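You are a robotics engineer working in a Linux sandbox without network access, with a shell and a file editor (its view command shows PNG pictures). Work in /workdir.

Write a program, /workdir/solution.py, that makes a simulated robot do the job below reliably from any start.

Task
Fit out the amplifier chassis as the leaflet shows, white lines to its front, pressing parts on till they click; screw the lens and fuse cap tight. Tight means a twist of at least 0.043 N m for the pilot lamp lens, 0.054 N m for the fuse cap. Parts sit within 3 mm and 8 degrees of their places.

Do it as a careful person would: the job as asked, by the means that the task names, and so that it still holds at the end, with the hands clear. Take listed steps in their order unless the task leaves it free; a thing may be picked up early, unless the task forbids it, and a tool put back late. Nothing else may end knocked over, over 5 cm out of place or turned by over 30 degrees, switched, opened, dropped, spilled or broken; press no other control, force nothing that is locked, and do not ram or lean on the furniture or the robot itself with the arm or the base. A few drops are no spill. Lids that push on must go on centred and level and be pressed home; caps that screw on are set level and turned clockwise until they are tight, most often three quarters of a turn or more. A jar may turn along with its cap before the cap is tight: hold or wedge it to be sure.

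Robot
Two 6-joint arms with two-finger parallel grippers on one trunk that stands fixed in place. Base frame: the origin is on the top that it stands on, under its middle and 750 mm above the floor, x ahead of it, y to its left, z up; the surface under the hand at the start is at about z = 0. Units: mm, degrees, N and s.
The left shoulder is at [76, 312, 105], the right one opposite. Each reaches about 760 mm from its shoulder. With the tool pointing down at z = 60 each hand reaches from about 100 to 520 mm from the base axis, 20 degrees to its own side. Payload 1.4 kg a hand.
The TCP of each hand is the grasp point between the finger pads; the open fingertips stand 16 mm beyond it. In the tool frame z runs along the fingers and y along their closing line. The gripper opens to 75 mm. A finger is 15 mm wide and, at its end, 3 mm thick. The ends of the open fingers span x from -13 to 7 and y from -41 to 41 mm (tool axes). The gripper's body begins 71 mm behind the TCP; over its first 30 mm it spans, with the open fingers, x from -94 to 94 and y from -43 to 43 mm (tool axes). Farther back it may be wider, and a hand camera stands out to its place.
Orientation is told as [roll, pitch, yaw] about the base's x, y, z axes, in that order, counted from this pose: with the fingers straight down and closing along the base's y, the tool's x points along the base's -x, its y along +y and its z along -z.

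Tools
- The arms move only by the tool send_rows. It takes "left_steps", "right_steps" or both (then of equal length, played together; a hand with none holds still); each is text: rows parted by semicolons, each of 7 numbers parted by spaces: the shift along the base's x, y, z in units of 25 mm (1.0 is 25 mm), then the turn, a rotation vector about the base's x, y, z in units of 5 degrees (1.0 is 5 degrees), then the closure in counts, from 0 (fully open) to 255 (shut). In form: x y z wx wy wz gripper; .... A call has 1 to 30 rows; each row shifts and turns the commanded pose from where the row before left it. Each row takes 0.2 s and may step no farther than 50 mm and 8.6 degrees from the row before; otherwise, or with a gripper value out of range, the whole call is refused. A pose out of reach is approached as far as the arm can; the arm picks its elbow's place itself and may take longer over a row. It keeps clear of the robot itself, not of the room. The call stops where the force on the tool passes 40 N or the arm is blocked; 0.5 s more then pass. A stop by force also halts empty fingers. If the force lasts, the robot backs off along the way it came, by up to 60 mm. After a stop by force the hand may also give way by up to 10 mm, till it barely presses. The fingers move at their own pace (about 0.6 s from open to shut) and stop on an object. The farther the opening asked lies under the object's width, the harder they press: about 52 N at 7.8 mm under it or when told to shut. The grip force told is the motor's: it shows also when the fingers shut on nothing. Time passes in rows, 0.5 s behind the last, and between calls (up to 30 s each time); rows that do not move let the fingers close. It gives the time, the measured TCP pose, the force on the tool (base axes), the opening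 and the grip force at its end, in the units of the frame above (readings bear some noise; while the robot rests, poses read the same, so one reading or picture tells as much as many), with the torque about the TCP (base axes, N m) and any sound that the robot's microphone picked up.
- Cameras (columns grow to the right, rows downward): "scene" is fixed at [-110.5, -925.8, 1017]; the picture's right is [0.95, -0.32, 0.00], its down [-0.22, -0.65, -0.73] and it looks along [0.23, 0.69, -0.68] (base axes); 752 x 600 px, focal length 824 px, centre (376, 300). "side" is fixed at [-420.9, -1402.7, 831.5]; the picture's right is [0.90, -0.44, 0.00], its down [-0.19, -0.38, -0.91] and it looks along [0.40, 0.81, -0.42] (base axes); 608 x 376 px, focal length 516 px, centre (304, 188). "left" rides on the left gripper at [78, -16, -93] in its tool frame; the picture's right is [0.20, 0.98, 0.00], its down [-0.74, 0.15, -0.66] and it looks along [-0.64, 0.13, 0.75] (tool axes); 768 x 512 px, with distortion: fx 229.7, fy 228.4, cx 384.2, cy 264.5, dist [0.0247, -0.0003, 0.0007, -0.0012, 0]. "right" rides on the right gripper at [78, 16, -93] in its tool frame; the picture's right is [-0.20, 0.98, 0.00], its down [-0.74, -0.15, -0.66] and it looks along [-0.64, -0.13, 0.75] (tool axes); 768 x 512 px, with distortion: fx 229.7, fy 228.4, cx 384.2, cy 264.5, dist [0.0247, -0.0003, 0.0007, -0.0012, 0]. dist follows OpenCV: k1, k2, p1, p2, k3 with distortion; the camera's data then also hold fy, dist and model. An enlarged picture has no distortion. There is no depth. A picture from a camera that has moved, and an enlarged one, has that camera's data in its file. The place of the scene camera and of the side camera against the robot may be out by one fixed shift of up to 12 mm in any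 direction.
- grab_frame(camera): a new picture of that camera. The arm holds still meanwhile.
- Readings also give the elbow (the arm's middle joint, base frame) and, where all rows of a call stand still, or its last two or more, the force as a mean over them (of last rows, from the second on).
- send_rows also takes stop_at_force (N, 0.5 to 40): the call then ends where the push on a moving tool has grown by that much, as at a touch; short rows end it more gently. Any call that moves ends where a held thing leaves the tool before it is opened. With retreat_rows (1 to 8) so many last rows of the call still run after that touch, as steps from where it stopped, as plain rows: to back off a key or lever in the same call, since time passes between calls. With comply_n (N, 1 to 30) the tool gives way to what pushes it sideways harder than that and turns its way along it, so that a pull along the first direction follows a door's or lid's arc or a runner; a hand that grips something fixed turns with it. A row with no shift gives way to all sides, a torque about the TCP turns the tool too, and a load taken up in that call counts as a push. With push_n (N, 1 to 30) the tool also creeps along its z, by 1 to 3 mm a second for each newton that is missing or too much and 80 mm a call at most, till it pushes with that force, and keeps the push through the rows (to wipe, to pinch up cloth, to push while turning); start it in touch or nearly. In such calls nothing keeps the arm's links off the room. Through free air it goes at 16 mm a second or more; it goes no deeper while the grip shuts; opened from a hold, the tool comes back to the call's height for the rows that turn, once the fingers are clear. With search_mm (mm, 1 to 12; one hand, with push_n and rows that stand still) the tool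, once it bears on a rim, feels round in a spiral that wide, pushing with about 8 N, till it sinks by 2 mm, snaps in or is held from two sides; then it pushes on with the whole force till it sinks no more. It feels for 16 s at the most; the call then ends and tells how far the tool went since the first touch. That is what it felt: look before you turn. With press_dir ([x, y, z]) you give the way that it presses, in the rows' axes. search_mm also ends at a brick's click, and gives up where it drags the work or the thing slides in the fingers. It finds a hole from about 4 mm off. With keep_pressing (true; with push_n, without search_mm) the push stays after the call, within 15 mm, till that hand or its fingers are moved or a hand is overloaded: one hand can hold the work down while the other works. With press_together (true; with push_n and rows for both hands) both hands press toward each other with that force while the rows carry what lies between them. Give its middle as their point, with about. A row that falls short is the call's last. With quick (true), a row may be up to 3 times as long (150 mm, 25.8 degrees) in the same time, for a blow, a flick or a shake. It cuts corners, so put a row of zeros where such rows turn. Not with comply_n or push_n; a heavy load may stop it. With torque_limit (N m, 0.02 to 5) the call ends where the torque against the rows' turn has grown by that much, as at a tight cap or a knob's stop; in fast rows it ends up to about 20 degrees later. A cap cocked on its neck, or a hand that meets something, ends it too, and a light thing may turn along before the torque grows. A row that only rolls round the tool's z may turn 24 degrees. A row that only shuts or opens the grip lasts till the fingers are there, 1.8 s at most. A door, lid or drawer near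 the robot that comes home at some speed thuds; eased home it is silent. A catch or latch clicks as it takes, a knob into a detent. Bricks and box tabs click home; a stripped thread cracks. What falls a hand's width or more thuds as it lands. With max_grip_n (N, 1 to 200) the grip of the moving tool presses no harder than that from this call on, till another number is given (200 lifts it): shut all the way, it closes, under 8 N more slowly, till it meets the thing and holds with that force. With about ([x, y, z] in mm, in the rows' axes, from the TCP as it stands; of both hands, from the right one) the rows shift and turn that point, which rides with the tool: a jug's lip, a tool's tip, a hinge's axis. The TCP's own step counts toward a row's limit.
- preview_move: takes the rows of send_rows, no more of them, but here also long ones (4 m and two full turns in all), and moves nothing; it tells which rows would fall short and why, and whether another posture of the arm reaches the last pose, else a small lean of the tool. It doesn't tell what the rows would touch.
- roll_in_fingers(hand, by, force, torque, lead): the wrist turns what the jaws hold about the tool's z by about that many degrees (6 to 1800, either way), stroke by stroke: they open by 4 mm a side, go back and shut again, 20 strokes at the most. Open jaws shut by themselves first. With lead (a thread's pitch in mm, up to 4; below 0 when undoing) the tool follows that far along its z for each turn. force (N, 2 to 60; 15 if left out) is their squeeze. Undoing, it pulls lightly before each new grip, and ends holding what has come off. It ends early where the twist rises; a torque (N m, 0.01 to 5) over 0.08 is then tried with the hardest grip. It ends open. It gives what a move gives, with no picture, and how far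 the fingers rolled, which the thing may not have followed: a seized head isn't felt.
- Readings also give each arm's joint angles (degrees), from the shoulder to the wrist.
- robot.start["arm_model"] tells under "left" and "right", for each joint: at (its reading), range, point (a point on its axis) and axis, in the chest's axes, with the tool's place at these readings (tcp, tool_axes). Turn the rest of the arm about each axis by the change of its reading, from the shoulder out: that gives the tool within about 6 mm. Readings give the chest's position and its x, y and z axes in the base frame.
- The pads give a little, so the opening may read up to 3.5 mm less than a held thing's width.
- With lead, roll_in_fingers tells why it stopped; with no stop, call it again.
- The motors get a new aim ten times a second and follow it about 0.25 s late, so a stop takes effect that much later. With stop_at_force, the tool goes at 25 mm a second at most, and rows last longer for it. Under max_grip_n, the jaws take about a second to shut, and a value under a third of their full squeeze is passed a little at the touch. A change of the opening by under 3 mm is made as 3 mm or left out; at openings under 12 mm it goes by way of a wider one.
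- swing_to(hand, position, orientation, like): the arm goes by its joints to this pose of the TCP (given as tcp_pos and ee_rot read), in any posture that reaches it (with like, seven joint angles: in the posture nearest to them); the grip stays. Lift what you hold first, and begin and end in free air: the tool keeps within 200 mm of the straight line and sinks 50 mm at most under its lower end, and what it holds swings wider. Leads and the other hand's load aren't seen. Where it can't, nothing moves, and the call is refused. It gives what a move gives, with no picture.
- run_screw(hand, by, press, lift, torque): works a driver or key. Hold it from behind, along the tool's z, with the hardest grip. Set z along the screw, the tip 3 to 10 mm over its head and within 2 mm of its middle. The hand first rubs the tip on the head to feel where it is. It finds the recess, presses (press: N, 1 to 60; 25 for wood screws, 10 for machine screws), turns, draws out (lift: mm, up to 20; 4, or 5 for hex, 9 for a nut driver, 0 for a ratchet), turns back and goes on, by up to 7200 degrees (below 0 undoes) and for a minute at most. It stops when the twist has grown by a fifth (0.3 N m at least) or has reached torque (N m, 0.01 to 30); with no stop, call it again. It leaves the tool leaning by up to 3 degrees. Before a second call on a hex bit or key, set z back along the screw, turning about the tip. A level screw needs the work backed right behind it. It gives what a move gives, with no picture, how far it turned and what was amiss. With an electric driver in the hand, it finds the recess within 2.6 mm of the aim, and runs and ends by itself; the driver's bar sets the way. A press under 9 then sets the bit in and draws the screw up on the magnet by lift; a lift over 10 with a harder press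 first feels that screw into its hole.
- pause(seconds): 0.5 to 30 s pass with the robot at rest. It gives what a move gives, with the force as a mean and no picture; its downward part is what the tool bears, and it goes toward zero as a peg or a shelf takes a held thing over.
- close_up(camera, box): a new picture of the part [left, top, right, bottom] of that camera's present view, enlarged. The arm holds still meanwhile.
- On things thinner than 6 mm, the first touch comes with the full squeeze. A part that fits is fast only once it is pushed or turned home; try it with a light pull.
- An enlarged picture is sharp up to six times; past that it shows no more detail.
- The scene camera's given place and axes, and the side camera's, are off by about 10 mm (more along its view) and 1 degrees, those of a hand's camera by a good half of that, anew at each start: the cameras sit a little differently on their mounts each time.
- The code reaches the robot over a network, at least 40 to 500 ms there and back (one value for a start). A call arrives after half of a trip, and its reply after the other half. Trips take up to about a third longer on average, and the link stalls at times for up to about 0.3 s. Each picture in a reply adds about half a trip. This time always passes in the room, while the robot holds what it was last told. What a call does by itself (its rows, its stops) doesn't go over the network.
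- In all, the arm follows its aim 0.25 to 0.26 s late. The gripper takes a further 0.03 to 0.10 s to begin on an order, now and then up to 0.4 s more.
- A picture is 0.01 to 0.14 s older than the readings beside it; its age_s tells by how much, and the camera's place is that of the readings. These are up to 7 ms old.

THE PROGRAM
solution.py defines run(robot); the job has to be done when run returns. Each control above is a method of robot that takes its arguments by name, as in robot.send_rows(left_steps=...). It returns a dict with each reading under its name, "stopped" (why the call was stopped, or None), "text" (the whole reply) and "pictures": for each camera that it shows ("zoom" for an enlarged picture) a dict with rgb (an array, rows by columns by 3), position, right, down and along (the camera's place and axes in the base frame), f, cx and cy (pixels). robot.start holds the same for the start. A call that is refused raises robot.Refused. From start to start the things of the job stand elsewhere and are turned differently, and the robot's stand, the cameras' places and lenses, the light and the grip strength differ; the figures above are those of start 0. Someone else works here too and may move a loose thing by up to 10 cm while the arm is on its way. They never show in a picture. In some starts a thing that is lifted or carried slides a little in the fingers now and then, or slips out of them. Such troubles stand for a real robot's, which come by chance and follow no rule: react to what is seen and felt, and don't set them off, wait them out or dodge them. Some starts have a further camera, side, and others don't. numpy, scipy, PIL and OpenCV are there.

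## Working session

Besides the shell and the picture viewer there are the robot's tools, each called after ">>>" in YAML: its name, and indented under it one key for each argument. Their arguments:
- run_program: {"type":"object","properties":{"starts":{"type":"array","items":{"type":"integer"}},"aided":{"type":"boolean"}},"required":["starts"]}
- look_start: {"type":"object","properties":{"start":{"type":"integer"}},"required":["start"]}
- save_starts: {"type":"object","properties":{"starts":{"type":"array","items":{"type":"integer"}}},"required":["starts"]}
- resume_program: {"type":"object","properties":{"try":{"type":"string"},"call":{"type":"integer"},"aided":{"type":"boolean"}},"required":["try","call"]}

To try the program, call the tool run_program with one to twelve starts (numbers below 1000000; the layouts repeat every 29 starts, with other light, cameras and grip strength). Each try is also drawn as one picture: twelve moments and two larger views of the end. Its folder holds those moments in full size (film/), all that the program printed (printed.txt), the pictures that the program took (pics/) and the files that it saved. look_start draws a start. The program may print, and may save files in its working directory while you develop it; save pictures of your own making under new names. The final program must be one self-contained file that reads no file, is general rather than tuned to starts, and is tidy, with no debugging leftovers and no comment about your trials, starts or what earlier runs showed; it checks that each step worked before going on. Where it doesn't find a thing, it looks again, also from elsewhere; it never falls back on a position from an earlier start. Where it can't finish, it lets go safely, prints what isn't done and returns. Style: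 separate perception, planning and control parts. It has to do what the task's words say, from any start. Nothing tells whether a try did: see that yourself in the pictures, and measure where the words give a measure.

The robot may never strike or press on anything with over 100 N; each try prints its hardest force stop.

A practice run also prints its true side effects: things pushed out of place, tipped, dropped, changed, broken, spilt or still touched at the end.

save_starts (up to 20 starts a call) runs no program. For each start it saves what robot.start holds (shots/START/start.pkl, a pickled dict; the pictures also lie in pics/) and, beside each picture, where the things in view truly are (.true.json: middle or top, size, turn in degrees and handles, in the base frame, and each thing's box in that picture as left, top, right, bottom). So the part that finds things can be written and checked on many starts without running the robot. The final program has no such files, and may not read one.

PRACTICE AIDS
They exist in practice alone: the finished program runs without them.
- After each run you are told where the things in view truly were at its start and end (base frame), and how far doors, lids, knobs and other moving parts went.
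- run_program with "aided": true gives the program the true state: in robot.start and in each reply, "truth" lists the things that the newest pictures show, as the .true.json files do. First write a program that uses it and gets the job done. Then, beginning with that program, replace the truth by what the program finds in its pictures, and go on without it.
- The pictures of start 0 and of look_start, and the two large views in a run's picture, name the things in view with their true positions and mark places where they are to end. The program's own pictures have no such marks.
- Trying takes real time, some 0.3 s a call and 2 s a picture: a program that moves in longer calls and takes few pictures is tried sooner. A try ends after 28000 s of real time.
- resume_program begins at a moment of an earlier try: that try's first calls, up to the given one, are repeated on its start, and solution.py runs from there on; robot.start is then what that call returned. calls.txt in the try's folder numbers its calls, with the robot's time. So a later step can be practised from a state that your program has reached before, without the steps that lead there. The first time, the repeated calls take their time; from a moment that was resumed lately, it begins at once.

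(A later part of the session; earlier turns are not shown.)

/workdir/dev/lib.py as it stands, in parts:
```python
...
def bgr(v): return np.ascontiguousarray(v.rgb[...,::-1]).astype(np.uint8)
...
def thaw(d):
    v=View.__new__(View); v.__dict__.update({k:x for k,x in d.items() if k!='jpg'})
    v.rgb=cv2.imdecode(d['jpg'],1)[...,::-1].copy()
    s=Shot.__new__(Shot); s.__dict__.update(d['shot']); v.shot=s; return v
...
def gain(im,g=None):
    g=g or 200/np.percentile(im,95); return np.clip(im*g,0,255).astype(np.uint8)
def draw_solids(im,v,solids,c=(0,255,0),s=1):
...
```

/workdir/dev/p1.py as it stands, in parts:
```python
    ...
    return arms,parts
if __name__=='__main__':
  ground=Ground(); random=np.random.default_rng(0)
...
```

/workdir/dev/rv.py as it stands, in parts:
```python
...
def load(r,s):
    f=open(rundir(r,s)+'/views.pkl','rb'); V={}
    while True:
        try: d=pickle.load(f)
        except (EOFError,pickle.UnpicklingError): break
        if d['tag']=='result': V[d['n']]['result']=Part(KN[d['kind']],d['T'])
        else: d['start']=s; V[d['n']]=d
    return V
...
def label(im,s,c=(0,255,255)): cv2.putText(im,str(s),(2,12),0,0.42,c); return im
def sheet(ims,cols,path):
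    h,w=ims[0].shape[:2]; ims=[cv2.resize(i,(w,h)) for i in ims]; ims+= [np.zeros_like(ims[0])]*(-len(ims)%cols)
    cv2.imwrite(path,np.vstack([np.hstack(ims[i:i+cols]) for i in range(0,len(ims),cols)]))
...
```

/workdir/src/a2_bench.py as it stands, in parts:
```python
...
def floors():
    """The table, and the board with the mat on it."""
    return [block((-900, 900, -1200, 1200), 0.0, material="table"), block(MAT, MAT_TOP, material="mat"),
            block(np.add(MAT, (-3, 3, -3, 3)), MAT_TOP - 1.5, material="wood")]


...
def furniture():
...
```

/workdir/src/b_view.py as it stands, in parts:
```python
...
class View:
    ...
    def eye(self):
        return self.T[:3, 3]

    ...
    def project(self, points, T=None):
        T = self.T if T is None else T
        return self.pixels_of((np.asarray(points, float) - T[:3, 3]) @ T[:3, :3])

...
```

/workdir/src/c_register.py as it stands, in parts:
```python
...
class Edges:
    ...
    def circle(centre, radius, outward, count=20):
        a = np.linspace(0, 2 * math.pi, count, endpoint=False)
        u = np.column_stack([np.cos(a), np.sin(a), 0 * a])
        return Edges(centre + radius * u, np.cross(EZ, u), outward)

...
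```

```bash
cd /workdir && cat dev/t72.py && python dev/t72.py 31 250 60 61 64 67 71 75 && cat src/a2_bench.py
```

```text
exec(open('/workdir/dev/rv.py').read())
r,s=int(sys.argv[1]),int(sys.argv[2]); V=load(r,s); ims=[]
for n in map(int,sys.argv[3:]):
    d=V[n]; v=thaw(d); im=gain(bgr(v))
    for p in parts_of(d): draw_solids(im,v,p.solids(),(0,255,0))
    if 'result' in d: draw_solids(im,v,d['result'].solids(),(255,0,255))
    for t in truths(d): dots(im,v.project(t['p'][None]),(0,0,255)); px=v.project(t['p'][None])[0]; cv2.putText(im,t['name'][:8],(int(np.clip(px[0],-99,2000)),int(np.clip(px[1],-99,2000))),0,0.35,(0,255,255))
    ims.append(label(im,f'{s} #{n} eye {v.eye.round()}'))
sheet(ims,min(2,len(ims)),'v/a.png')


# ======================================================================================
# The workplace. All places are in the bench frame: its origin is on the table under the
# middle of the chassis, x points to the chassis's back, y to its left and z up. Where the
# bench stands against the robot is found anew at each start.
# ======================================================================================

MAT_TOP, CHASSIS_TOP = 9.0, 59.0
MAT = (-125.0, 92.0, -456.0, 456.0)
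CHASSIS = (-85.0, 85.0, -200.0, 200.0)
STRIP = (-83.4, -37.6, -197.0, 197.0)
BIG_RACK, BIG_RACK_TOP = (52.0, 92.0, 228.0, 449.0), 24.6
SMALL_RACK, SMALL_RACK_TOP = (-4.8, 27.2, 232.0, 372.0), 21.2
BIG_HOLES = [vec(72.1, 251.0 + 58.0 * i, BIG_RACK_TOP) for i in range(4)]
SMALL_HOLES = [vec(11.2, 252.0 + 50.0 * i, SMALL_RACK_TOP) for i in range(3)]
FUSE_STAND = vec(-42.0, 247.0, 21.0)
OCTAL_SOCKETS = [vec(51, 140, 73), vec(51, 78, 73), vec(51, 16, 73), vec(-5, -4, 73)]
NOVAL_SOCKETS = [vec(-3, 165, 67.2), vec(-3, 113, 67.2), vec(-3, 61, 67.2)]
SHAFTS = [vec(-59, 165 - 48 * i, 72) for i in range(5)]
PILOT_STUD = vec(-59, -95, 68)
FUSE_HOLDER = vec(-59, -160, 79)
LEAFLET_GUESS = vec(150, 20, 0)
LEAFLET_PICTURES = [[(-57.5, 22), (-57.5, 80), (-194.5, 80), (-194.5, 22)], [(87.5, 46), (71, 80), (-38, 57), (-22, 19)],
                    [(196.5, 40), (183.5, 67), (105.5, 50), (116.5, 22)]]


class Solid:
    """A box or, if round, a cylinder along its z; T is the pose of its middle."""

    def __init__(self, T, half, round=False, material="other"):
        self.T, self.half, self.round, self.material = T, vec(*half), round, material


def block(outline, top, bottom=-50.0, material="other"):
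    x0, x1, y0, y1 = outline
    middle = ((x0 + x1) / 2, (y0 + y1) / 2, (top + bottom) / 2)
    return Solid(pose(p=middle), ((x1 - x0) / 2, (y1 - y0) / 2, (top - bottom) / 2), False, material)


def rod(a, b, radius):
    return Solid(pose(frame_on_axis(b - a), (a + b) / 2), (radius, radius, norm(b - a) / 2), True)


def post(top, radius):
    return rod(top * (1, 1, 0), top, radius)


def floors():
    """The table, and the board with the mat on it."""
    return [block((-900, 900, -1200, 1200), 0.0, material="table"), block(MAT, MAT_TOP, material="mat"),
            block(np.add(MAT, (-3, 3, -3, 3)), MAT_TOP - 1.5, material="wood")]


def fixtures():
    solids = [block(CHASSIS, CHASSIS_TOP, material="steel"), block(STRIP, CHASSIS_TOP + 0.3, material="strip"),
              block(BIG_RACK, BIG_RACK_TOP, material="wood"), block(SMALL_RACK, SMALL_RACK_TOP, material="wood"),
              block(FUSE_STAND[[0, 0, 1, 1]] + (-12, 12, -12, 12), FUSE_STAND[2], material="wood"),
              block((14, 72, -100, -40), 110.0), block((5, 80, -192, -110), 128.0),
              post(PILOT_STUD, 6.0), post(FUSE_HOLDER, 6.7)]
    solids += [post(p, 16.3) for p in OCTAL_SOCKETS] + [post(p, 10.6) for p in NOVAL_SOCKETS]
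    return solids + [post(p, 3.2) for p in SHAFTS]


def fixture_balls():
    """Balls (x, y, z, radius) that cover the round fixtures, which could be taken for parts."""
    posts = [solid for solid in fixtures() if solid.round]
    return np.array([(*s.T[:2, 3], z, s.half[0] + 1) for s in posts for z in np.linspace(CHASSIS_TOP + 3, 2 * s.half[2], 3)])


def leaflet_pose(x, y, turn):
    """The leaflet leans back behind the chassis; its origin is the middle of its lower edge."""
    return pose(rot(EZ * turn) @ rot(EY * 20), (x, y, 0))


def leaflet_solid(T=None):
    """The room that the leaflet takes up at a pose or, as long as that is not known, anywhere that it may stand."""
    if T is None:
        return Solid(leaflet_pose(105, 20, 0) @ pose(p=(70, 0, 150)), (70, 240, 170))
    return Solid(T @ pose(p=(30, 0, 150)), (37, 217, 167))


def furniture():
    return [block((188, 330, 374, 491), 90.0), block((141, 190, 395, 475), 39.5, 35.5),  # label printer, its tray
            block((205, 330, 268, 348), 120.0),  # stapler
            block((56, 122, 529, 720), 28.0), block((118, 330, 529, 720), 52.0), block((66, 106, 540, 720), 33.0),  # scale
            block((-74, 40, 544, 700), 80.0),  # carton
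            block((100, 215, -402, -227), 42.0), block((215, 330, -402, -227), 70.0),  # calculator
            block((118, 330, -700, -445), 32.0),  # tray
            block((330, 500, -900, 900), 900.0)]  # wall


class Room:
    """A set of solids that tells distances and lines of sight."""

    def __init__(self, solids):
        self.solids = list(solids)
        self.into = np.array([inv(s.T) for s in self.solids])
        self.R = self.into[:, :3, :3].transpose(2, 1, 0).reshape(3, -1)
        self.p = self.into[:, :3, 3].T
        self.half = np.array([s.half for s in self.solids]).T
        self.round = np.array([s.round for s in self.solids])

    def _local(self, points):
        return (points @ self.R).reshape(len(points), *self.p.shape) + self.p

    @staticmethod
    def _distance(local, half, round):
        """Signed distances of points, given in their solids' own axes along the second dimension."""
        c = np.abs(local)
        x = np.where(round, np.hypot(c[:, 0], c[:, 1]), c[:, 0]) - half[0]
        y = np.where(round, x, c[:, 1] - half[1])
        z = c[:, 2] - half[2]
        outside = np.maximum(x, 0) ** 2 + np.maximum(y, 0) ** 2 * ~round + np.maximum(z, 0) ** 2
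        return np.sqrt(outside) + np.minimum(np.maximum(np.maximum(x, y), z), 0)

    def distances(self, points):
        """The signed distance of each point (rows) from each solid (columns)."""
        return self._distance(self._local(points), self.half, self.round)

    def least_distance(self, poses, groups, enough):
        """For each pose of a body made of groups of balls, its distance from the room, if less than enough."""
        middles = groups[..., :3].mean(1)
        sizes = (np.linalg.norm(groups[..., :3] - middles[:, None], axis=-1) + groups[..., 3]).max(1)
        least = np.full(len(poses), float(enough))
        for first in range(0, len(poses), 200):
            T = poses[first:first + 200]
            rough = self.distances((middles @ T[:, :3, :3].transpose(0, 2, 1) + T[:, None, :3, 3]).reshape(-1, 3))
            n, group, solid = np.nonzero(rough.reshape(len(T), len(groups), -1) < sizes[:, None] + enough)
            into = self.into[solid] @ T[n]
            local = into[:, :3, :3] @ groups[group, :, :3].transpose(0, 2, 1) + into[:, :3, 3:]
            fine = self._distance(local, self.half[:, solid, None], self.round[solid, None]) - groups[group, :, 3]
            np.minimum.at(least, first + n, fine.min(1))
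        return least

    def _entries(self, starts, ways, shrink):
        """Where along each way (rows) it enters each solid (columns), taken as a box; infinite if it does not."""
        a = self._local(starts).astype(np.float32)
        d = (ways @ self.R).reshape(len(ways), 3, -1).astype(np.float32) + 1e-9
        half = np.maximum(self.half - shrink, 0.1).astype(np.float32)
        half[:2] *= np.where(self.round, 0.9, 1.0)
        t0, t1 = (-half - a) / d, (half - a) / d
        enter, leave = np.minimum(t0, t1).max(1), np.maximum(t0, t1).min(1)
        return np.where((enter < leave) & (leave > 0), enter, np.inf)

    def hides(self, eye, points):
        """Whether a solid stands between the eye and each point."""
        return self._entries(points, eye - points, 1.0).min(1) < 1

    def cast(self, start, ways):
        """Which solid each ray from a point meets first, and how far along its way."""
        entries = np.concatenate([self._entries(start[None], ways[i:i + 2000], 0.0) for i in range(0, len(ways), 2000)])
        return entries.argmin(1), entries.min(1)
```

View /workdir/v/a.png

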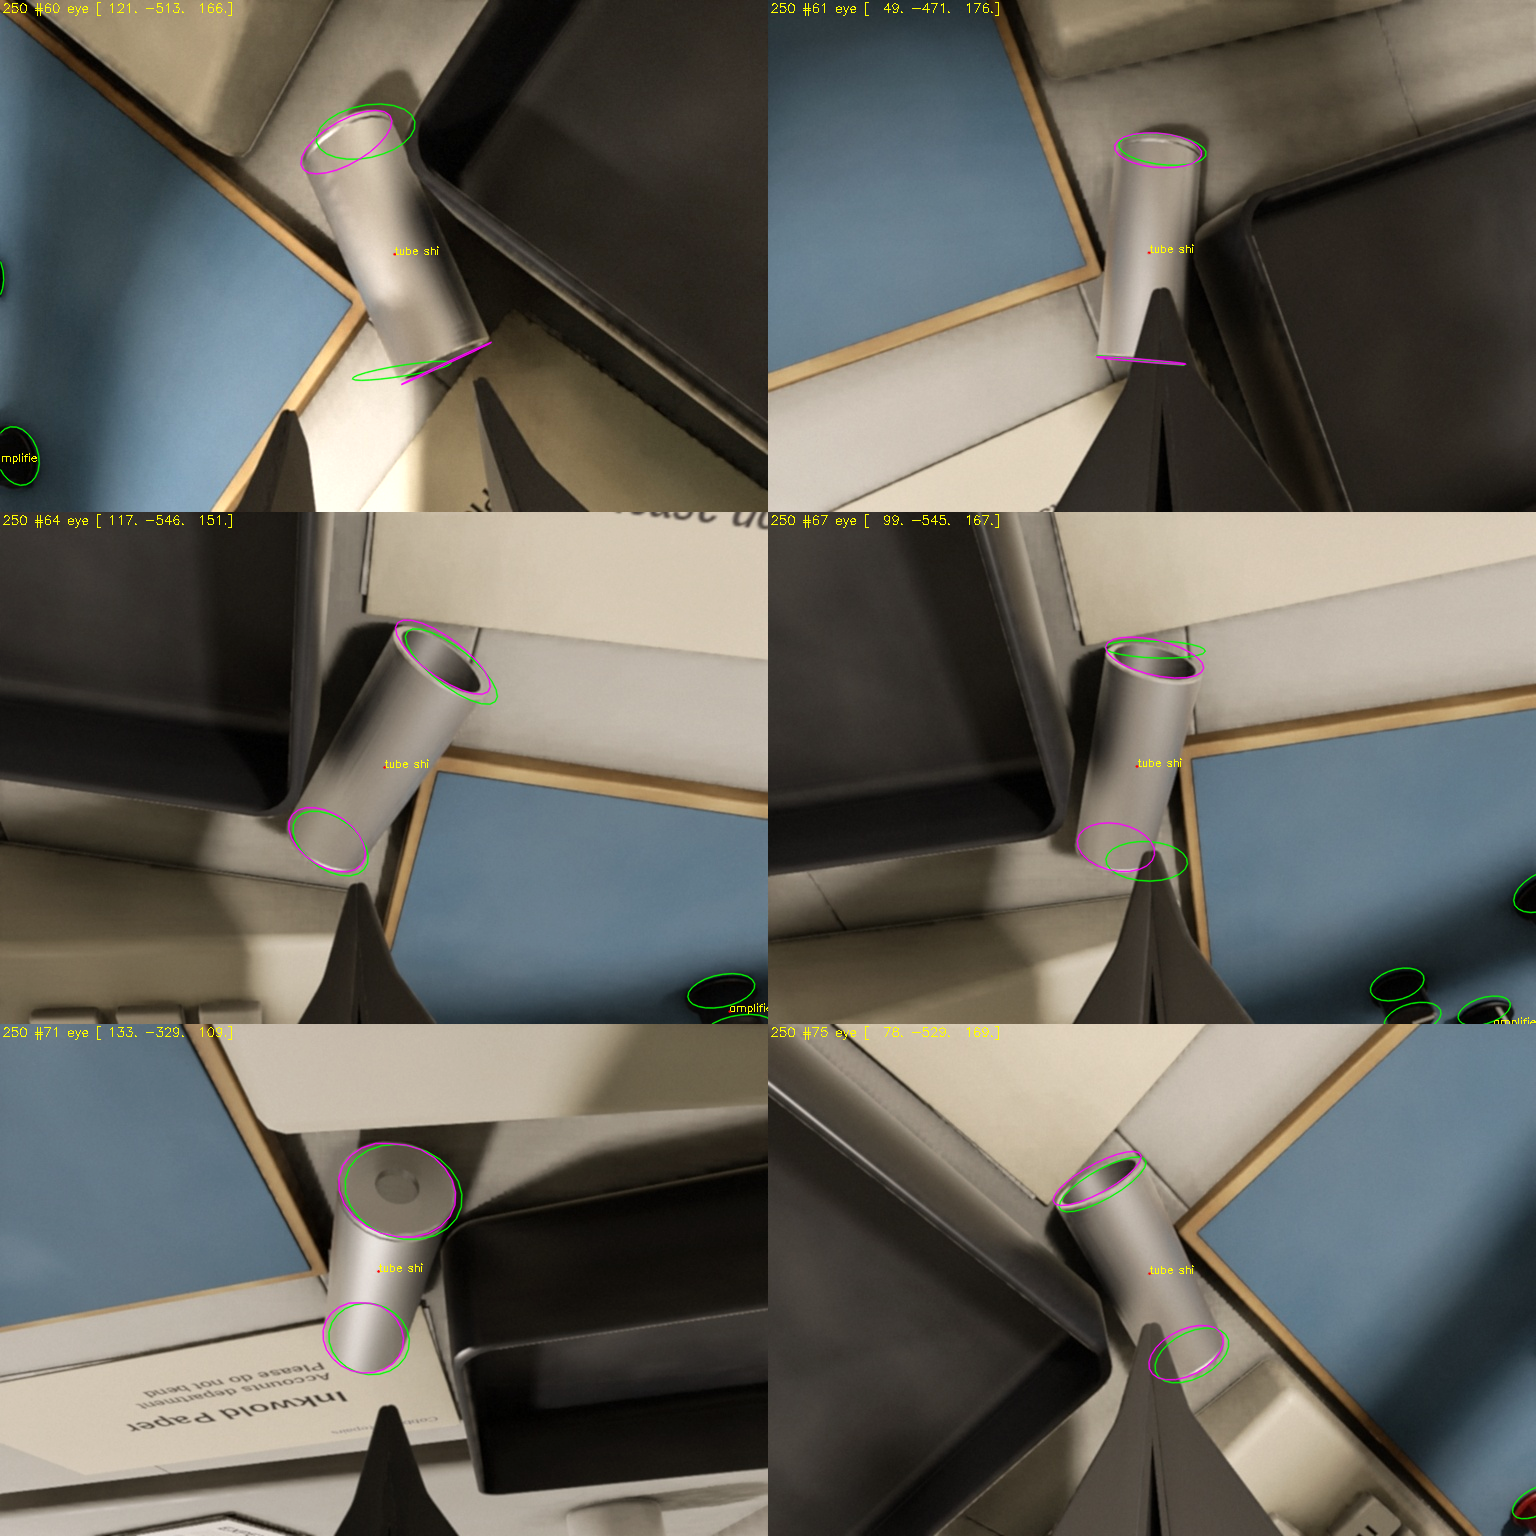

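```bash
cd /workdir && sed -i 's/and .joints allow. not in l/and "joints allow" not in l and not l.startswith("head pan")/' exp/h.py && grep -c "head pan" exp/h.py; awk '$1>=540' runs/031_start250/log.txt | grep -v "head pan" | grep -v "glide\|get_clear\|settle" | cut -c1-190 | head -90
```

```text
1
 540   920   again #83 cam0.1 False moved 0.0 like -0.31 shield [ 101.3 -456.2 14. ] t87.2 | err [-9.7 -3.2 2. ] t90
 540   920  SEARCH shield [101.3 -456.2 14. ]
 546   927   again #85 unplaced cam0.0 True moved 1.4 like 0.52 shield [ 110.8 -452.3 14.3] t92.5 | err [-0.2 0.7 2.3] t90
 546   927  searched True ['shield [ 110.8 -452.3 14.3] t92.5 | err [-0.2 0.7 2.3] t90']
 546   927  SEARCH shield [101.3 -456.2 14. ]
 552   933   again #87 cam0.1 True moved 5.4 like 0.35 shield [ 112. -527.9 14.8] t86.0
 552   933  searched True ['shield [ 112. -527.9 14.8] t86.0']
 552   933  TAKE right ROLL c-11.9 [112. -527.9 14.8] t86 lean113 h36 gap0 tool40>40 to [101.9 -559.6 12.6] t86
 555   942   again #88 cam0.3 True moved 3.3 like 0.37 shield [ 108.7 -528.1 14.3] t86.2
 563   956   again #89 cam0.1 False moved 0.0 like -0.04 shield [ 101. -528.2 14.8] t86.0
 563   956  SEARCH shield [101. -528.2 14.8]
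 572   964   again #92 unplaced cam0.0 False moved 0.0 like -0.51 shield [ 62.3 -609.3 18.7] t101.1
 575   967   again #93 unplaced cam0.0 False moved 0.0 like -0.54 shield [ 62.3 -609.3 18.7] t101.1
 584   975   again #96 cam0.4 False moved 0.0 like -0.15 shield [ 111.6 -508.4 12.9] t89.9
 587   978   again #97 unplaced cam0.0 False moved 0.0 like -0.41 shield [ 111.6 -508.4 12.9] t89.9
 593   984   again #99 unplaced cam0.0 False moved 0.0 like -0.10 shield [ 53.3 -467.9 14.7] t88.2
 596   987   again #100 cam0.4 False moved 0.0 like -0.06 shield [ 53.3 -467.9 14.7] t88.2
 602   995   again #102 unplaced cam0.0 True moved 5.6 like 0.53 shield [ -91.6 -475. 15.6] t85.0
 602   995  searched True ['shield [ -91.6 -475. 15.6] t85.0']
 602   995  TAKE right park c27.4 [-91.6 -475. 15.6] t85 lean50 h60 gap26 tool38>50 to [-95. -245. 9.] t0
 605   998   again #103 cam0.3 True moved 3.9 like 0.56 shield [ -88.5 -476.1 13.4] t90.0
 605   998   replan
 605   998  TAKE right park c37.8 [-88.5 -476.1 13.4] t90 lean78 h62 gap26 tool19>78 to [-20. -125. 59.] t0
 608  1000   again #104 cam0.3 True moved 6.5 like 0.38 shield [ -94.9 -476.5 12.7] t90.0
 613  1006     close_in True 4 [0. -0.5 -2.9] tcp[-63.4 -479.3 25.9] F[2.1 -1.9 9.1] Mz0.06 gap37.8 g0 aim[-0.6 1.2 -2.6]
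 614  1008   grip moved [-0.9 2.9 -4.8] foot[-126.4 -477.7 12.7] t90.0 F[0.6 -1.5 2.9] Mz-0.04 gap0.0 g41 aim[0.2 -1.7 2.1]
 615  1009   release foot[-126.4 -477.7 12.7] t90.0 F[0.6 -1.5 2.9] Mz-0.04 gap0.0 g41 aim[0.2 -1.7 2.1] moved [-0.4 3.9 5. ]
 615  1009 PRINT shield: the fingers did not close on the shield
 617  1013  TAKE right ROLL c4.3 [-94.9 -476.5 12.7] t90 lean69 h36 gap0 tool33>33 to [-126. -488.3 12.7] t90
 620  1023   again #105 unplaced cam0.0 False moved 0.0 like -0.28 shield [ -94.9 -476.5 12.7] t90.0
 620  1023  SEARCH shield [-94.9 -476.5 12.7]
 629  1031   again #108 unplaced cam0.0 False moved 0.0 like 0.09 shield [ -26.6 -468.8 15.8] t92.6
 632  1034   again #109 cam0.3 False moved 0.0 like -0.33 shield [ -26.6 -468.8 15.8] t92.6
 647  1055   again #114 cam0.3 False moved 0.0 like -0.31 shield [ -14.1 -468.2 19.8] t79.3
 650  1058   again #115 cam0.3 False moved 0.0 like -0.23 shield [ -14.1 -468.2 19.8] t79.3
 659  1070   again #118 cam0.2 True moved 4.7 like 0.64 shield [ 55.3 -474.8 16.5] t83.5
 659  1070  searched True ['shield [ 55.3 -474.8 16.5] t83.5']
 659  1070   replan
 659  1070  TAKE right park c32.7 [55.3 -474.8 16.5] t84 lean66 h44 gap26 tool18>66 to [-20. -125. 59.] t0
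 662  1074   again #119 unplaced cam0.0 True moved 7.7 like 0.58 shield [ 48.5 -474.2 20.1] t74.4
 665  1079     close_in True 2 [1.5 0. 0.6] tcp[55.8 -474.2 33.1] F[0.7 -0.7 0.3] Mz0.02 gap38.1 g0 aim[1.5 -0. 0.3]
 666  1080   grip moved [0.1 0.1 0.1] foot[18.2 -473.9 11.6] t74.4 F[-0.2 -0.7 0.6] Mz-0.01 gap0.0 g41 aim[1.4 -0.1 0.2]
 667  1081   release foot[18.2 -473.9 11.6] t74.4 F[-0.2 -0.7 0.6] Mz-0.01 gap0.0 g41 aim[1.4 -0.1 0.2] moved [-0.1 0. -0.2]
 667  1081 PRINT shield: the fingers did not close on the shield
 669  1085  TAKE right park c31.3 [48.5 -474.2 20.1] t74 lean57 h57 gap26 tool17>57 to [-35. -260. 9.] t0
 672  1087   again #120 unplaced cam0.0 True moved 2.3 like 0.59 shield [ 50.5 -473.3 19.1] t76.5
 676  1093   grip moved [-1.2 -1.3 -0.2] foot[19.8 -473.1 11.7] t76.5 F[0.3 -0.2 0.3] Mz0.00 gap0.0 g41 aim[0.7 1. -0.6]
 677  1094   release foot[19.8 -473.1 11.7] t76.5 F[0.3 -0.2 0.3] Mz0.00 gap0.0 g41 aim[0.7 1. -0.6] moved [-0.1 0.2 -0. ]
 677  1094 PRINT shield: the fingers did not close on the shield
 679  1098  TAKE right park c36.8 [50.5 -473.3 19.1] t76 lean66 h16 gap26 tool17>66 to [-20. -125. 59.] t0
 682  1100   again #121 unplaced cam0.0 False moved 0.0 like -0.36 shield [ 50.5 -473.3 19.1] t76.5
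 682  1100  SEARCH shield [50.5 -473.3 19.1]
 685  1103  searched True ['shield [ 54.2 -474.4 16.5] t83.0']
 685  1103   replan
 685  1103  TAKE right park c44.2 [54.2 -474.4 16.5] t83 lean78 h41 gap26 tool16>78 to [-20. -125. 59.] t0
 688  1107   again #123 unplaced cam0.0 False moved 0.0 like -0.22 shield [ 54.2 -474.4 16.5] t83.0
 688  1107  SEARCH shield [54.2 -474.4 16.5]
 691  1110  searched True ['shield [ 55. -474.5 18.1] t80.6']
 691  1110   replan
 691  1110  TAKE right park c38.9 [55. -474.5 18.1] t81 lean66 h23 gap26 tool20>66 to [-20. -125. 59.] t0
 694  1114   again #125 unplaced cam0.0 False moved 0.0 like -0.22 shield [ 55. -474.5 18.1] t80.6
 699  1121   grip moved [-2.6 1.5 -2.3] foot[23.9 -474.1 12.9] t80.6 F[-1.5 -0.3 0.7] Mz-0.02 gap0.0 g41 aim[1.7 -0.9 1.3]
 700  1122   release foot[23.9 -474.1 12.9] t80.6 F[-1.5 -0.3 0.7] Mz-0.02 gap0.0 g41 aim[1.7 -0.9 1.3] moved [1.4 1. 2.9]
 700  1122 PRINT shield: the fingers did not close on the shield
 702  1126  TAKE right park c44.2 [55. -474.5 18.1] t81 lean78 h61 gap26 tool3>78 to [-20. -125. 59.] t0
 705  1128   again #126 cam0.1 True moved 8.8 like 0.61 shield [ 46.3 -473.3 18.3] t69.7
 705  1128   replan
 705  1128  TAKE right park c37.3 [46.3 -473.3 18.3] t70 lean66 h58 gap26 tool28>66 to [-20. -80. 59.] t0
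 708  1131   again #127 unplaced cam0.0 False moved 0.0 like -0.22 shield [ 46.3 -473.3 18.3] t69.7
 708  1131  SEARCH shield [46.3 -473.3 18.3]
 711  1134  searched True ['shield [ 54.7 -474.8 16.3] t84.1']
 711  1134   replan
 711  1134  TAKE right park c43.7 [54.7 -474.8 16.3] t84 lean78 h41 gap26 tool16>78 to [-20. -125. 59.] t0
 714  1139   again #129 unplaced cam0.0 False moved 0.0 like -0.27 shield [ 54.7 -474.8 16.3] t84.1
 714  1139  SEARCH shield [54.7 -474.8 16.3]
 717  1142  searched True ['shield [ 55.1 -474.6 16.5] t82.0']
 717  1142   replan
 717  1142 PRINT Stopped: the shield could not be fitted.
 718  1145 PRINT LEFT ['preamp tube 3', 'fuse holder', 'pilot lamp', 'fuse holder', 'shaft 1', 'shaft 2', 'shaft 3', 'shaft 4', 'shaft 5'] cpu 204 mem 324 real 2307
```

```bash
cd /workdir && cat src/e_find.py
```

```text
# ======================================================================================
# Perception: finding the parts, their exact poses and their white lines
# ======================================================================================


CONVINCING = 0.31  # the likeness that tells a part from whatever else is on the bench
CERTAIN = 0.55  # the likeness that needs no second look
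EXPECTED = 0.24  # the likeness that is enough at the one place where a part belongs


class Ground:
    """The height of what a part can rest on, all over the bench."""

    CORNER, SIZE = vec(-260, -640), (520, 1280)

    def __init__(self):
        x, y = np.meshgrid(*[corner + 0.5 + np.arange(size) for corner, size in zip(self.CORNER, self.SIZE)], indexing="ij")
        self.map = np.zeros(self.SIZE, np.float32)
        for solid in floors() + fixtures():
            dx, dy = np.abs(x - solid.T[0, 3]), np.abs(y - solid.T[1, 3])
            over = np.hypot(dx, dy) < solid.half[0] if solid.round else (dx < solid.half[0]) & (dy < solid.half[1])
            self.map[over] = np.maximum(self.map[over], solid.T[2, 3] + solid.half[2])
        self.furniture = Room(furniture())
        for holes, radius in ((BIG_HOLES, 12.5), (SMALL_HOLES, 8.5), ([FUSE_STAND], 6.0)):
            for hole in holes:
                self.map[np.hypot(x - hole[0], y - hole[1]) < radius] = MAT_TOP

    def under(self, points):
        cells = np.clip(points[..., :2] - self.CORNER, 0, np.subtract(self.SIZE, 1)).astype(int)
        return self.map[cells[..., 0], cells[..., 1]]

    def gap(self, kind, middles, axes):
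        """How far each pose of a part hangs over the ground; below zero it is sunk in."""
        down = unit(axes * axes[:, 2:] - EZ + 1e-4 * EX)
        points = hull_of(kind) @ np.stack([down, np.cross(axes, down), axes], 1) + middles[:, None]
        return (points[..., 2] - self.under(points)).min(1)


@functools.lru_cache(maxsize=None)
def hull_of(kind):
    """Points on a part's surface, counted from its middle."""
    rings = [(h, r) for h, r, _ in kind.outline if r > 0.55 * kind.radius or h == 0]
    if kind.glass:
        rings += [(h, kind.glass[2]) for h in np.linspace(*kind.glass[:2], 5)]
    rings += [((h0 + h1) / 2 + d, r0) for (h0, r0, _), (h1, r1, _) in zip(kind.outline, kind.outline[1:]) if h1 - h0 > 40 for d in (-15, 0, 15)]
    return np.array([r * level(a) + (h - kind.length / 2) * EZ for h, r in rings for a in (0, 60, -60, 180)])


def support_for(kind, middles, axes, scans, sharpness):
    """How much the pictures speak for each pose, per picture that shows it."""
    total, shown, _ = np.sum([scan.evidence(kind, middles, axes, sharpness) for scan in scans], 0)
    return total / (shown + 0.4)


def likeness(part, scans):
    """How much the pictures speak for a part, per millimetre of its edges; over CONVINCING it is there."""
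    total, _, length = np.sum([scan.evidence(part.kind, part.middle[None], part.axis[None], 1) for scan in scans], 0)
    return float(total[0] / (length[0] + 25))


def echo(part, scans):
    """The likeness that a lying part also has one length farther on, as it has along any plain strip."""
    shifts = [way * part.kind.length * part.axis for way in (1, -1) if part.tilt > 70]
    return max([0.0] + [likeness(Part(part.kind, shifted(part.T, shift)), scans) for shift in shifts])


def refine(part, scans, ground, shift, lean, sharpnesses, draws=120):
    """A resting part, moved by about this shift and lean (toward its x and y) to where it fits the pictures best."""
    kind, middle, R, lean = part.kind, part.middle, part.T[:3, :3], np.radians(lean) * np.ones(2)
    for sharpness in sharpnesses:
        def poses(changes):
            return middle + changes[:, :3], unit(R[:, 2] + changes[:, 3:] @ R[:, :2].T)

        def score(changes):
            middles, axes = poses(changes)
            gap = ground.gap(kind, middles, axes)
            return support_for(kind, middles, axes, scans, sharpness) - 0.25 * kind.length * np.log(1 + (gap / 2) ** 2)

        change, fit = best_guess(score, np.diag(vec(shift, shift, shift / 2, *lean)), 2 * draws, 4, draws)
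        (middle,), (axis,) = poses(change[None])
        R, shift, lean = frame_on_axis(axis, R[:, 0]), shift * 0.4, lean * 0.4
    return placed(kind, middle, axis, R[:, 0], fit)


def settled(part, scans, ground, shift, lean, sharpnesses, draws=120):
    """Like refine, but a part is taken to stand upright or to lie flat unless the pictures clearly deny it."""
    kind = part.kind
    free = refine(part, scans, ground, shift, lean, sharpnesses, draws)
    if abs(free.tilt - 90 - 57 * kind.droop) < 12:
        true = placed(kind, free.middle, level(heading(free.axis)) - kind.droop * EZ, EZ)
        true = refine(true, scans, ground, shift / 2, (0, lean / 2), sharpnesses, draws // 2)
    elif abs(free.tilt - 90) > 65:
        axis = np.sign(free.axis[2]) * EZ
        true = placed(kind, free.middle + 0.3 * kind.length * axis[2] * (free.axis - axis), axis, free.T[:3, 0])
        true = refine(true, scans, ground, max(shift / 2, angle_between(axis, free.axis) / 8), 0, sharpnesses, draws // 2)
        if not kind.pins[0]:
            return true
    else:
        return free
    true.score *= 1.15
    return max(free, true, key=lambda p: p.score)


def rough_poses(kind, spots, ground):
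    """Every way that a part may stand, lean or lie over these spots, as middles and axes."""
    axes = [EZ] + [level(a) for a in range(0, 360, 20 if kind.length > 30 else 30)]
    axes += [unit(level(a) + steep * EZ) for steep in (1, 2.6) for a in range(0, 360, 45) if kind.pins[0]]
    axes = np.repeat(axes, len(spots), 0)
    middles = np.resize(spots, axes.shape)
    feet = middles - axes * kind.length * 0.4
    level_with = np.where(axes[:, 2] > 0.1, ground.under(feet), np.minimum(ground.under(middles), (ground.under(feet) + ground.under(2 * middles - feet)) / 2 + 5))
    middles[:, 2] = level_with + np.abs(axes[:, 2]) * kind.length / 2 + np.hypot(axes[:, 0], axes[:, 1]) * kind.radius * (1 - 0.6 * axes[:, 2])
    return middles, axes


def square(middle, half):
    return middle[0] - half, middle[0] + half, middle[1] - half, middle[1] + half


def candidates(kind, count, areas, scans, ground):
    """The most likely poses of a kind of part at so many places within areas, fitted to the pictures."""
    spots = np.array([(x, y, 10.0) for x0, x1, y0, y1 in areas for x in np.arange(x0, x1, 4.5) for y in np.arange(y0, y1, 4.5)])
    spots[:, 2] += ground.under(spots)
    spots = spots[ground.furniture.distances(spots).min(1) > 0]
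    worth = np.array([scan.worth(spots) for scan in scans]) if len(spots) else np.zeros((len(scans), 0))
    middles, axes = [], []
    for i, scan in enumerate(scans):
        own = spots[(worth.argmax(0) == i) & (worth[i] > 0)]
        if len(own):
            m, a = rough_poses(kind, own, ground)
            score = np.concatenate([scan.evidence(kind, m[k:k + 1500], a[k:k + 1500], 0)[0] for k in range(0, len(m), 1500)])
            best = np.argsort(-score)[:len(score) // 40 + 20]
            middles.append(m[best])
            axes.append(a[best])
    if not middles:
        return []
    middles, axes = np.concatenate(middles), np.concatenate(axes)
    score = support_for(kind, middles, axes, scans, 0)
    found = []
    for _ in range(count):
        if score.max() < 5:
            break
        near = np.linalg.norm(middles - middles[score.argmax()], axis=1) < 9 + 0.25 * kind.length
        local, tried = score * near, []
        while len(tried) < 4 and local.max() > 0.45 * score.max():
            k = local.argmax()
            tried.append(refine(placed(kind, middles[k], axes[k]), scans, ground, 3.5, 10 * (axes[k, 2] < 1), [0], 40))
            local[axes @ axes[k] > 0.75] = 0
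        found += [settled(part, scans, ground, 1.6, 5, [1], 60) for part in sorted(tried, key=lambda p: -p.score)[:2]]
        score[near] = 0
    return found


def overlap(a, b):
    """How deep two parts are sunk into each other."""
    balls = a.balls()
    return float((balls[:, 3] - Room(b.solids()).distances(balls[:, :3]).min(1)).max())


def find_parts(wanted, areas, scans, ground, known=()):
    """Up to the wanted number of each kind of part within areas, other than the known ones.

    The most convincing is taken first, and what it hides no longer speaks for any other."""
    options = [part for kind, count in wanted.items() if count for part in candidates(kind, count + 3, areas, scans, ground)]
    found, wanted = [], dict(wanted)
    while True:
        options = [part for part in options if wanted[part.kind]
                   and ground.furniture.distances(part.middle[None]).min() > 0.4 * part.kind.radius
                   and all(overlap(part, other) < 5 for other in found[-1:] or known)]
        merits = [likeness(part, scans) for part in options]
        merits = [part.score * min(merit - echo(part, scans), 0.8) if merit > CONVINCING else 0 for part, merit in zip(options, merits)]
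        if max(merits, default=0) < 8:
            return found and found + find_parts(wanted, areas, scans, ground, [*known, *found])
        part = settled(options[np.argmax(merits)], scans, ground, 1.2, 3, (1, 2), 80)
        part.likeness = likeness(part, scans)
        find_line(part, scans)
        found.append(part)
        wanted[part.kind] -= 1
        for scan in scans:
            scan.cover(part.balls())


def find_in_place(part, scans):
    """Whether the pictures show an upright part just where it is thought to be; looks for its white line there."""
    def score(shifts):
        return support_for(part.kind, part.middle + shifts, np.tile(EZ, (len(shifts), 1)), scans, 1)

    seen = Part(part.kind, shifted(part.T, best_guess(score, np.diag(vec(1.2, 1.2, 0.6)), 150, 3, 60)[0]))
    find_line(seen, scans)
    if seen.line_seen:
        part.T[:3, :3] = seen.T[:3, :3]
    return likeness(seen, scans) > EXPECTED


def is_in_stand(part):
    return part.kind is FUSE and not part.history and len(part.failures) < 3 and norm((part.middle - FUSE_STAND)[:2]) < 1


def find_again(part, scan, ground, others):
    """Brings a resting part's pose up to date from a close picture; False if it is not there."""
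    kind = part.kind
    if is_in_stand(part) and find_in_place(part, [scan]):
        return True
    options = [settled(part, [scan], ground, 2.5, 4, (0, 1), 80)]
    if likeness(options[0], [scan]) < 0.6:
        options += candidates(kind, 1, [square(part.middle, 27.1)], [scan], ground)
    best = max(options, key=lambda option: option.score)
    if not kind.pins[0]:
        reverse = settled(placed(kind, best.middle, -best.axis), [scan], ground, 1.2, 2, (1,), 50)
        best = reverse if reverse.score > best.score + (16 if best.tilt < 30 else 4) else best
    enough = CONVINCING if norm(best.middle - part.middle) < 8 else CERTAIN
    merit = likeness(best, [scan])
    if merit < enough or any(overlap(best, other) > 7 for other in others):
        return False
    part.likeness = max(part.likeness, merit)
    best = settled(best, [scan], ground, 0.8, 2, (2,), 80)
    part.line_seen &= norm(best.middle - part.middle) < 4
    part.T = pose(frame_on_axis(best.axis, part.T[:3, 0]), best.T[:3, 3])
    find_line(part, [scan])
    return True


def find_in_hand(part, tool, scan):
    """Brings a held part's pose up to date from a picture; gives whether it has clearly slid."""
    kind, R = part.kind, tool[:3, :3]
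    to_middle = (part.middle - apply(tool, 6 * EZ)) @ part.axis
    pivot, leans = part.middle - to_middle * part.axis, np.array([cross(R[:, 1], part.axis), R[:, 1]])

    def fit(spread, sharpnesses):
        def poses(changes):
            axes = unit(part.axis + np.radians(changes[:, 3:]) @ leans)
            return pivot + changes[:, :3] @ R.T + to_middle * axes, axes

        def score(changes):
            return scan.evidence(kind, *poses(changes), sharpness)[0] - 2 * np.sum((changes / spread) ** 2, 1)

        start = np.zeros(5)
        for step, sharpness in enumerate(sharpnesses):
            start = start + best_guess(lambda c: score(start + c), np.diag(spread) * 0.5 ** step, 300, 4, 100)[0]
        (middle,), (axis,) = poses(start[None])
        return placed(kind, middle, axis, part.T[:3, 0], float(score(start[None])[0]))

    swing = 1.0 if kind.length > 35 else 0.1  # a picture does not tell how a short part leans
    kept = fit(vec(1.2, 1.8, 0.9, 1.6 * swing, 0.6 * swing), (1, 2))
    moved = fit(vec(5, 1.8, 7, 3.5 * swing, 0.6 * swing), (0, 1, 2))
    slid = (moved.score - kept.score) * max(likeness(moved, [scan]), 0) > 0.33 * max(kept.score, 40)
    part.T = (moved if slid else kept).T
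    find_line(part, [scan])
    return slid


def line_evidence(part, scan, angles, shifts):
    """For the white line at each angle round a part (rows) and shifted aside (columns):
    how strongly it shows there, and how well that place is seen."""
    R = part.T[:3, :3]
    out = np.array([R @ level(a) for a in angles])[:, None, None, None]
    aside = np.cross(part.axis, out)
    total = weight = 0.0
    for (h0, r0), (h1, r1), inner, outer, contrast in part.kind.line:
        heights, radii = (np.linspace(a, b, 7)[:, None, None] for a, b in ((h0, h1), (r0, r1)))
        across = vec(-outer, -inner, inner, outer)[:, None] + shifts[:, None, None, None] * (h0 == h1)
        on_side = float(h0 != h1)
        points = part.T[:3, 3] + heights * part.axis + (radii - on_side * across ** 2 / (2 * r1)) * out + across * aside
        normals = unit(out + across / r1 * aside) if on_side else part.axis
        white, seen = scan.whiteness(points)
        facing = np.sum(unit(scan.view.eye - points) * normals, -1)
        sight = (seen * np.clip((facing - 0.12) * 4, 0, 1)).min(-1) * min(1.0, contrast) ** 0.5
        ridge = 2 * np.tanh(np.maximum((white[..., 1:3].mean(-1) - white[..., ::3].max(-1)) / contrast, -0.3) / 2)
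        total, weight = total + np.mean(ridge * sight, -1), weight + sight.mean(-1)
    return total, weight


def find_line(part, scans):
    """Turns a part's x to its white line if the pictures show it, else to the side that they show least."""
    if not part.kind.line:
        return
    angles, shifts = np.arange(0, 360, 1.5), np.linspace(-2.2, 2.2, 23)
    total, weight = np.sum([line_evidence(part, scan, angles, shifts) for scan in scans], 0)
    strength = ndimage.gaussian_filter1d(total / (weight + 0.15), 1.5, axis=0, mode="wrap") - 0.025 * shifts ** 2
    sight = weight[:, len(shifts) // 2]
    if strength.max() > 0.36:
        part.T, part.line_seen = part.T @ pose(rot(EZ * angles[strength.max(1).argmax()])), True
    elif sight[0] > 0.5 or not part.line_seen:
        likely = ndimage.gaussian_filter1d(np.exp(-6 * sight) * (2 + np.cos(np.radians(angles))), 20, mode="wrap")
        part.T, part.line_seen = part.T @ pose(rot(EZ * angles[likely.argmax()])), False
```

```bash
cd /workdir && cat dev/rv.py | cut -c1-220 && grep -n "def draw_solids" -A14 dev/*.py | cut -c1-200 | head -30
```

```text
exec(open('/workdir/dev/lib.py').read())
KN={k.name:k for k in KINDS}
def rundir(r,s): return f'/workdir/runs/{r:03d}_start{s}'
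@functools.lru_cache(maxsize=2)
def load(r,s):
    f=open(rundir(r,s)+'/views.pkl','rb'); V={}
    while True:
        try: d=pickle.load(f)
        except (EOFError,pickle.UnpicklingError): break
        if d['tag']=='result': V[d['n']]['result']=Part(KN[d['kind']],d['T'])
        else: d['start']=s; V[d['n']]=d
    return V
def parts_of(d):
    P=[]
    for n,T,l,f in d['parts']:
        p=Part(KN[n],T); p.line_seen,p.fitted=l,f; P.append(p)
    return P
def scan_from(d,without='same'):
    v=thaw(d); P=parts_of(d); w=d['without'] if without=='same' else without
    fy=300*(1 if d['arm']=='left' else -1)-CY[d['start']%29]
    room=Room(floors()+fixtures()+furniture()+[leaflet_solid(leaflet_pose(150,20,0)),block((-251,-147,fy-118,fy+118),35),post(vec(-199,fy,130),58)]+[so for i,p in enumerate(P) if i!=w and not (callable(w) and w(p)) for s
    return Scan(v,room,norm(v.eye-d['target']))
def truths(d): return [dict(t,p=vec(*t['centre'])-(259.0,CY[d['start']%29],0)) for t in d['truth'] if 'centre' in t]
def label(im,s,c=(0,255,255)): cv2.putText(im,str(s),(2,12),0,0.42,c); return im
def sheet(ims,cols,path):
    h,w=ims[0].shape[:2]; ims=[cv2.resize(i,(w,h)) for i in ims]; ims+= [np.zeros_like(ims[0])]*(-len(ims)%cols)
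    cv2.imwrite(path,np.vstack([np.hstack(ims[i:i+cols]) for i in range(0,len(ims),cols)]))
R27=[147,148,149,152,153,155,156,157,159,163,164,165]
dev/lib.py:45:def draw_solids(im,v,solids,c=(0,255,0),s=1):
dev/lib.py-46-    import itertools
dev/lib.py-47-    for so in solids:
dev/lib.py-48-        h=so.half
dev/lib.py-49-        if so.round:
dev/lib.py-50-            a=np.linspace(0,2*np.pi,24); L=[np.stack([h[0]*np.cos(a),h[0]*np.sin(a),0*a+z],1) for z in(-h[2],h[2])]
dev/lib.py-51-        else:
dev/lib.py-52-            C=[vec(*k)*h for k in itertools.product((-1,1),repeat=3)]; L=[np.linspace(a,b,30) for a in C for b in C if (a!=b).sum()==1 and (a<=b).all()]
dev/lib.py-53-        for l in L:
dev/lib.py-54-            P=apply(so.T,l); P[:,2]=np.maximum(P[:,2],0); ok=((P-v.eye)@v.T[:3,2]>0.35*np.linalg.norm(P-v.eye,axis=1)); px=v.project(P)[ok]*s-0.5
dev/lib.py-55-            if len(px)>1: cv2.polylines(im,[np.clip(px*8,-1e5,1e5).astype(np.int32)],False,c,1,cv2.LINE_AA,3)
dev/lib.py-56-    return im
dev/lib.py-57-cv2.setNumThreads(1)
dev/lib.py-58-KINDS=[POWER,RECTIFIER,CAPACITOR,PREAMP,SHIELD,FUSE,LENS,CAP,BLACK_KNOB,RED_KNOB]
dev/lib.py-59-NAMES={POWER:'power',RECTIFIER:'rect',CAPACITOR:'filter',PREAMP:'preamp',SHIELD:'tube sh',FUSE:'mains',LENS:'pilot',CAP:'fuse cap',BLACK_KNOB:'ampl',RED_KNOB:'ampl'}
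```

```bash
cd /workdir && cat > dev/t82.py <<'EOF'
exec(open('/workdir/dev/rv.py').read())
ims=[]
for r,s,n in [(31,250,60),(31,250,64),(31,250,71),(31,250,75)]:
    d=load(r,s)[n]; v=thaw(d); im=gain(bgr(v)); draw_solids(im,v,furniture()+floors()[1:],(0,255,0)); ims.append(label(im,f'{s} #{n} eye {v.eye.round()}'))
sheet(ims,2,'v/a.png')
EOF
python dev/t82.py
```

```text
(no output)
```

View /workdir/v/a.png

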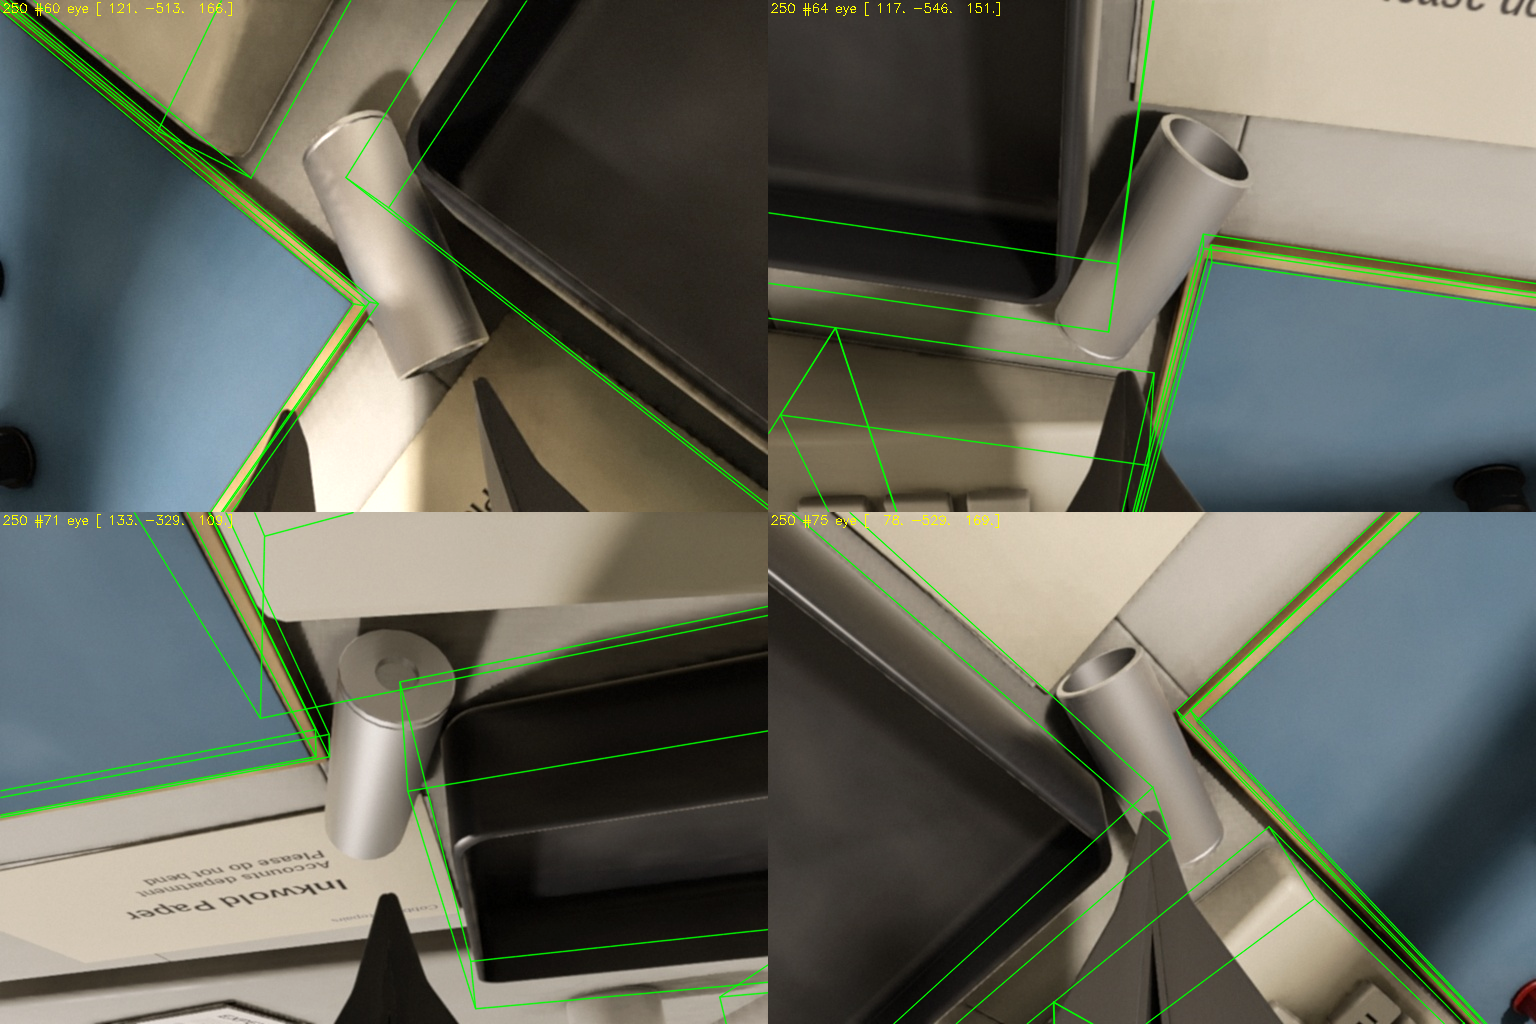

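```bash
cd /workdir && cat > dev/t83.py <<'EOF'
exec(open('/workdir/dev/rv.py').read())
def ortho(d,z,box,s=3):
    v=thaw(d); x0,x1,y0,y1=box; Y,X=np.meshgrid(np.arange(y1,y0,-1/s),np.arange(x1,x0,-1/s))
    P=np.stack([X,Y,z+0*X],-1).reshape(-1,3); px=v.project(P).reshape(*X.shape,2).astype(np.float32)-0.5
    im=cv2.remap(gain(bgr(v)),px[...,0],px[...,1],cv2.INTER_LINEAR); im=(255*(im/255)**0.7).astype(np.uint8)
    for x in range(int(x0//20+1)*20,int(x1),20):
        for y in range(int(y0//20+1)*20,int(y1),20): cv2.circle(im,(int((y1-y)*s),int((x1-x)*s)),1,(0,255,0),-1)
    for x in range(int(x0//20+1)*20,int(x1),20): cv2.putText(im,str(x),(0,int((x1-x)*s)+4),0,0.35,(0,255,255))
    for y in range(int(y0//20+1)*20,int(y1),40): cv2.putText(im,str(y),(int((y1-y)*s)-14,im.shape[0]-3),0,0.35,(0,255,255))
    return im
if __name__=='__main__':
    box=(90,180,-540,-380); ims=[]
    for n in (60,64,71,75):
        for z in (18,24,30): ims.append(label(ortho(load(31,250)[n],z,box),f'   #{n} z{z}'))
    sheet(ims,3,'v/a.png')
EOF
python dev/t83.py
```

```text
(no output)
```

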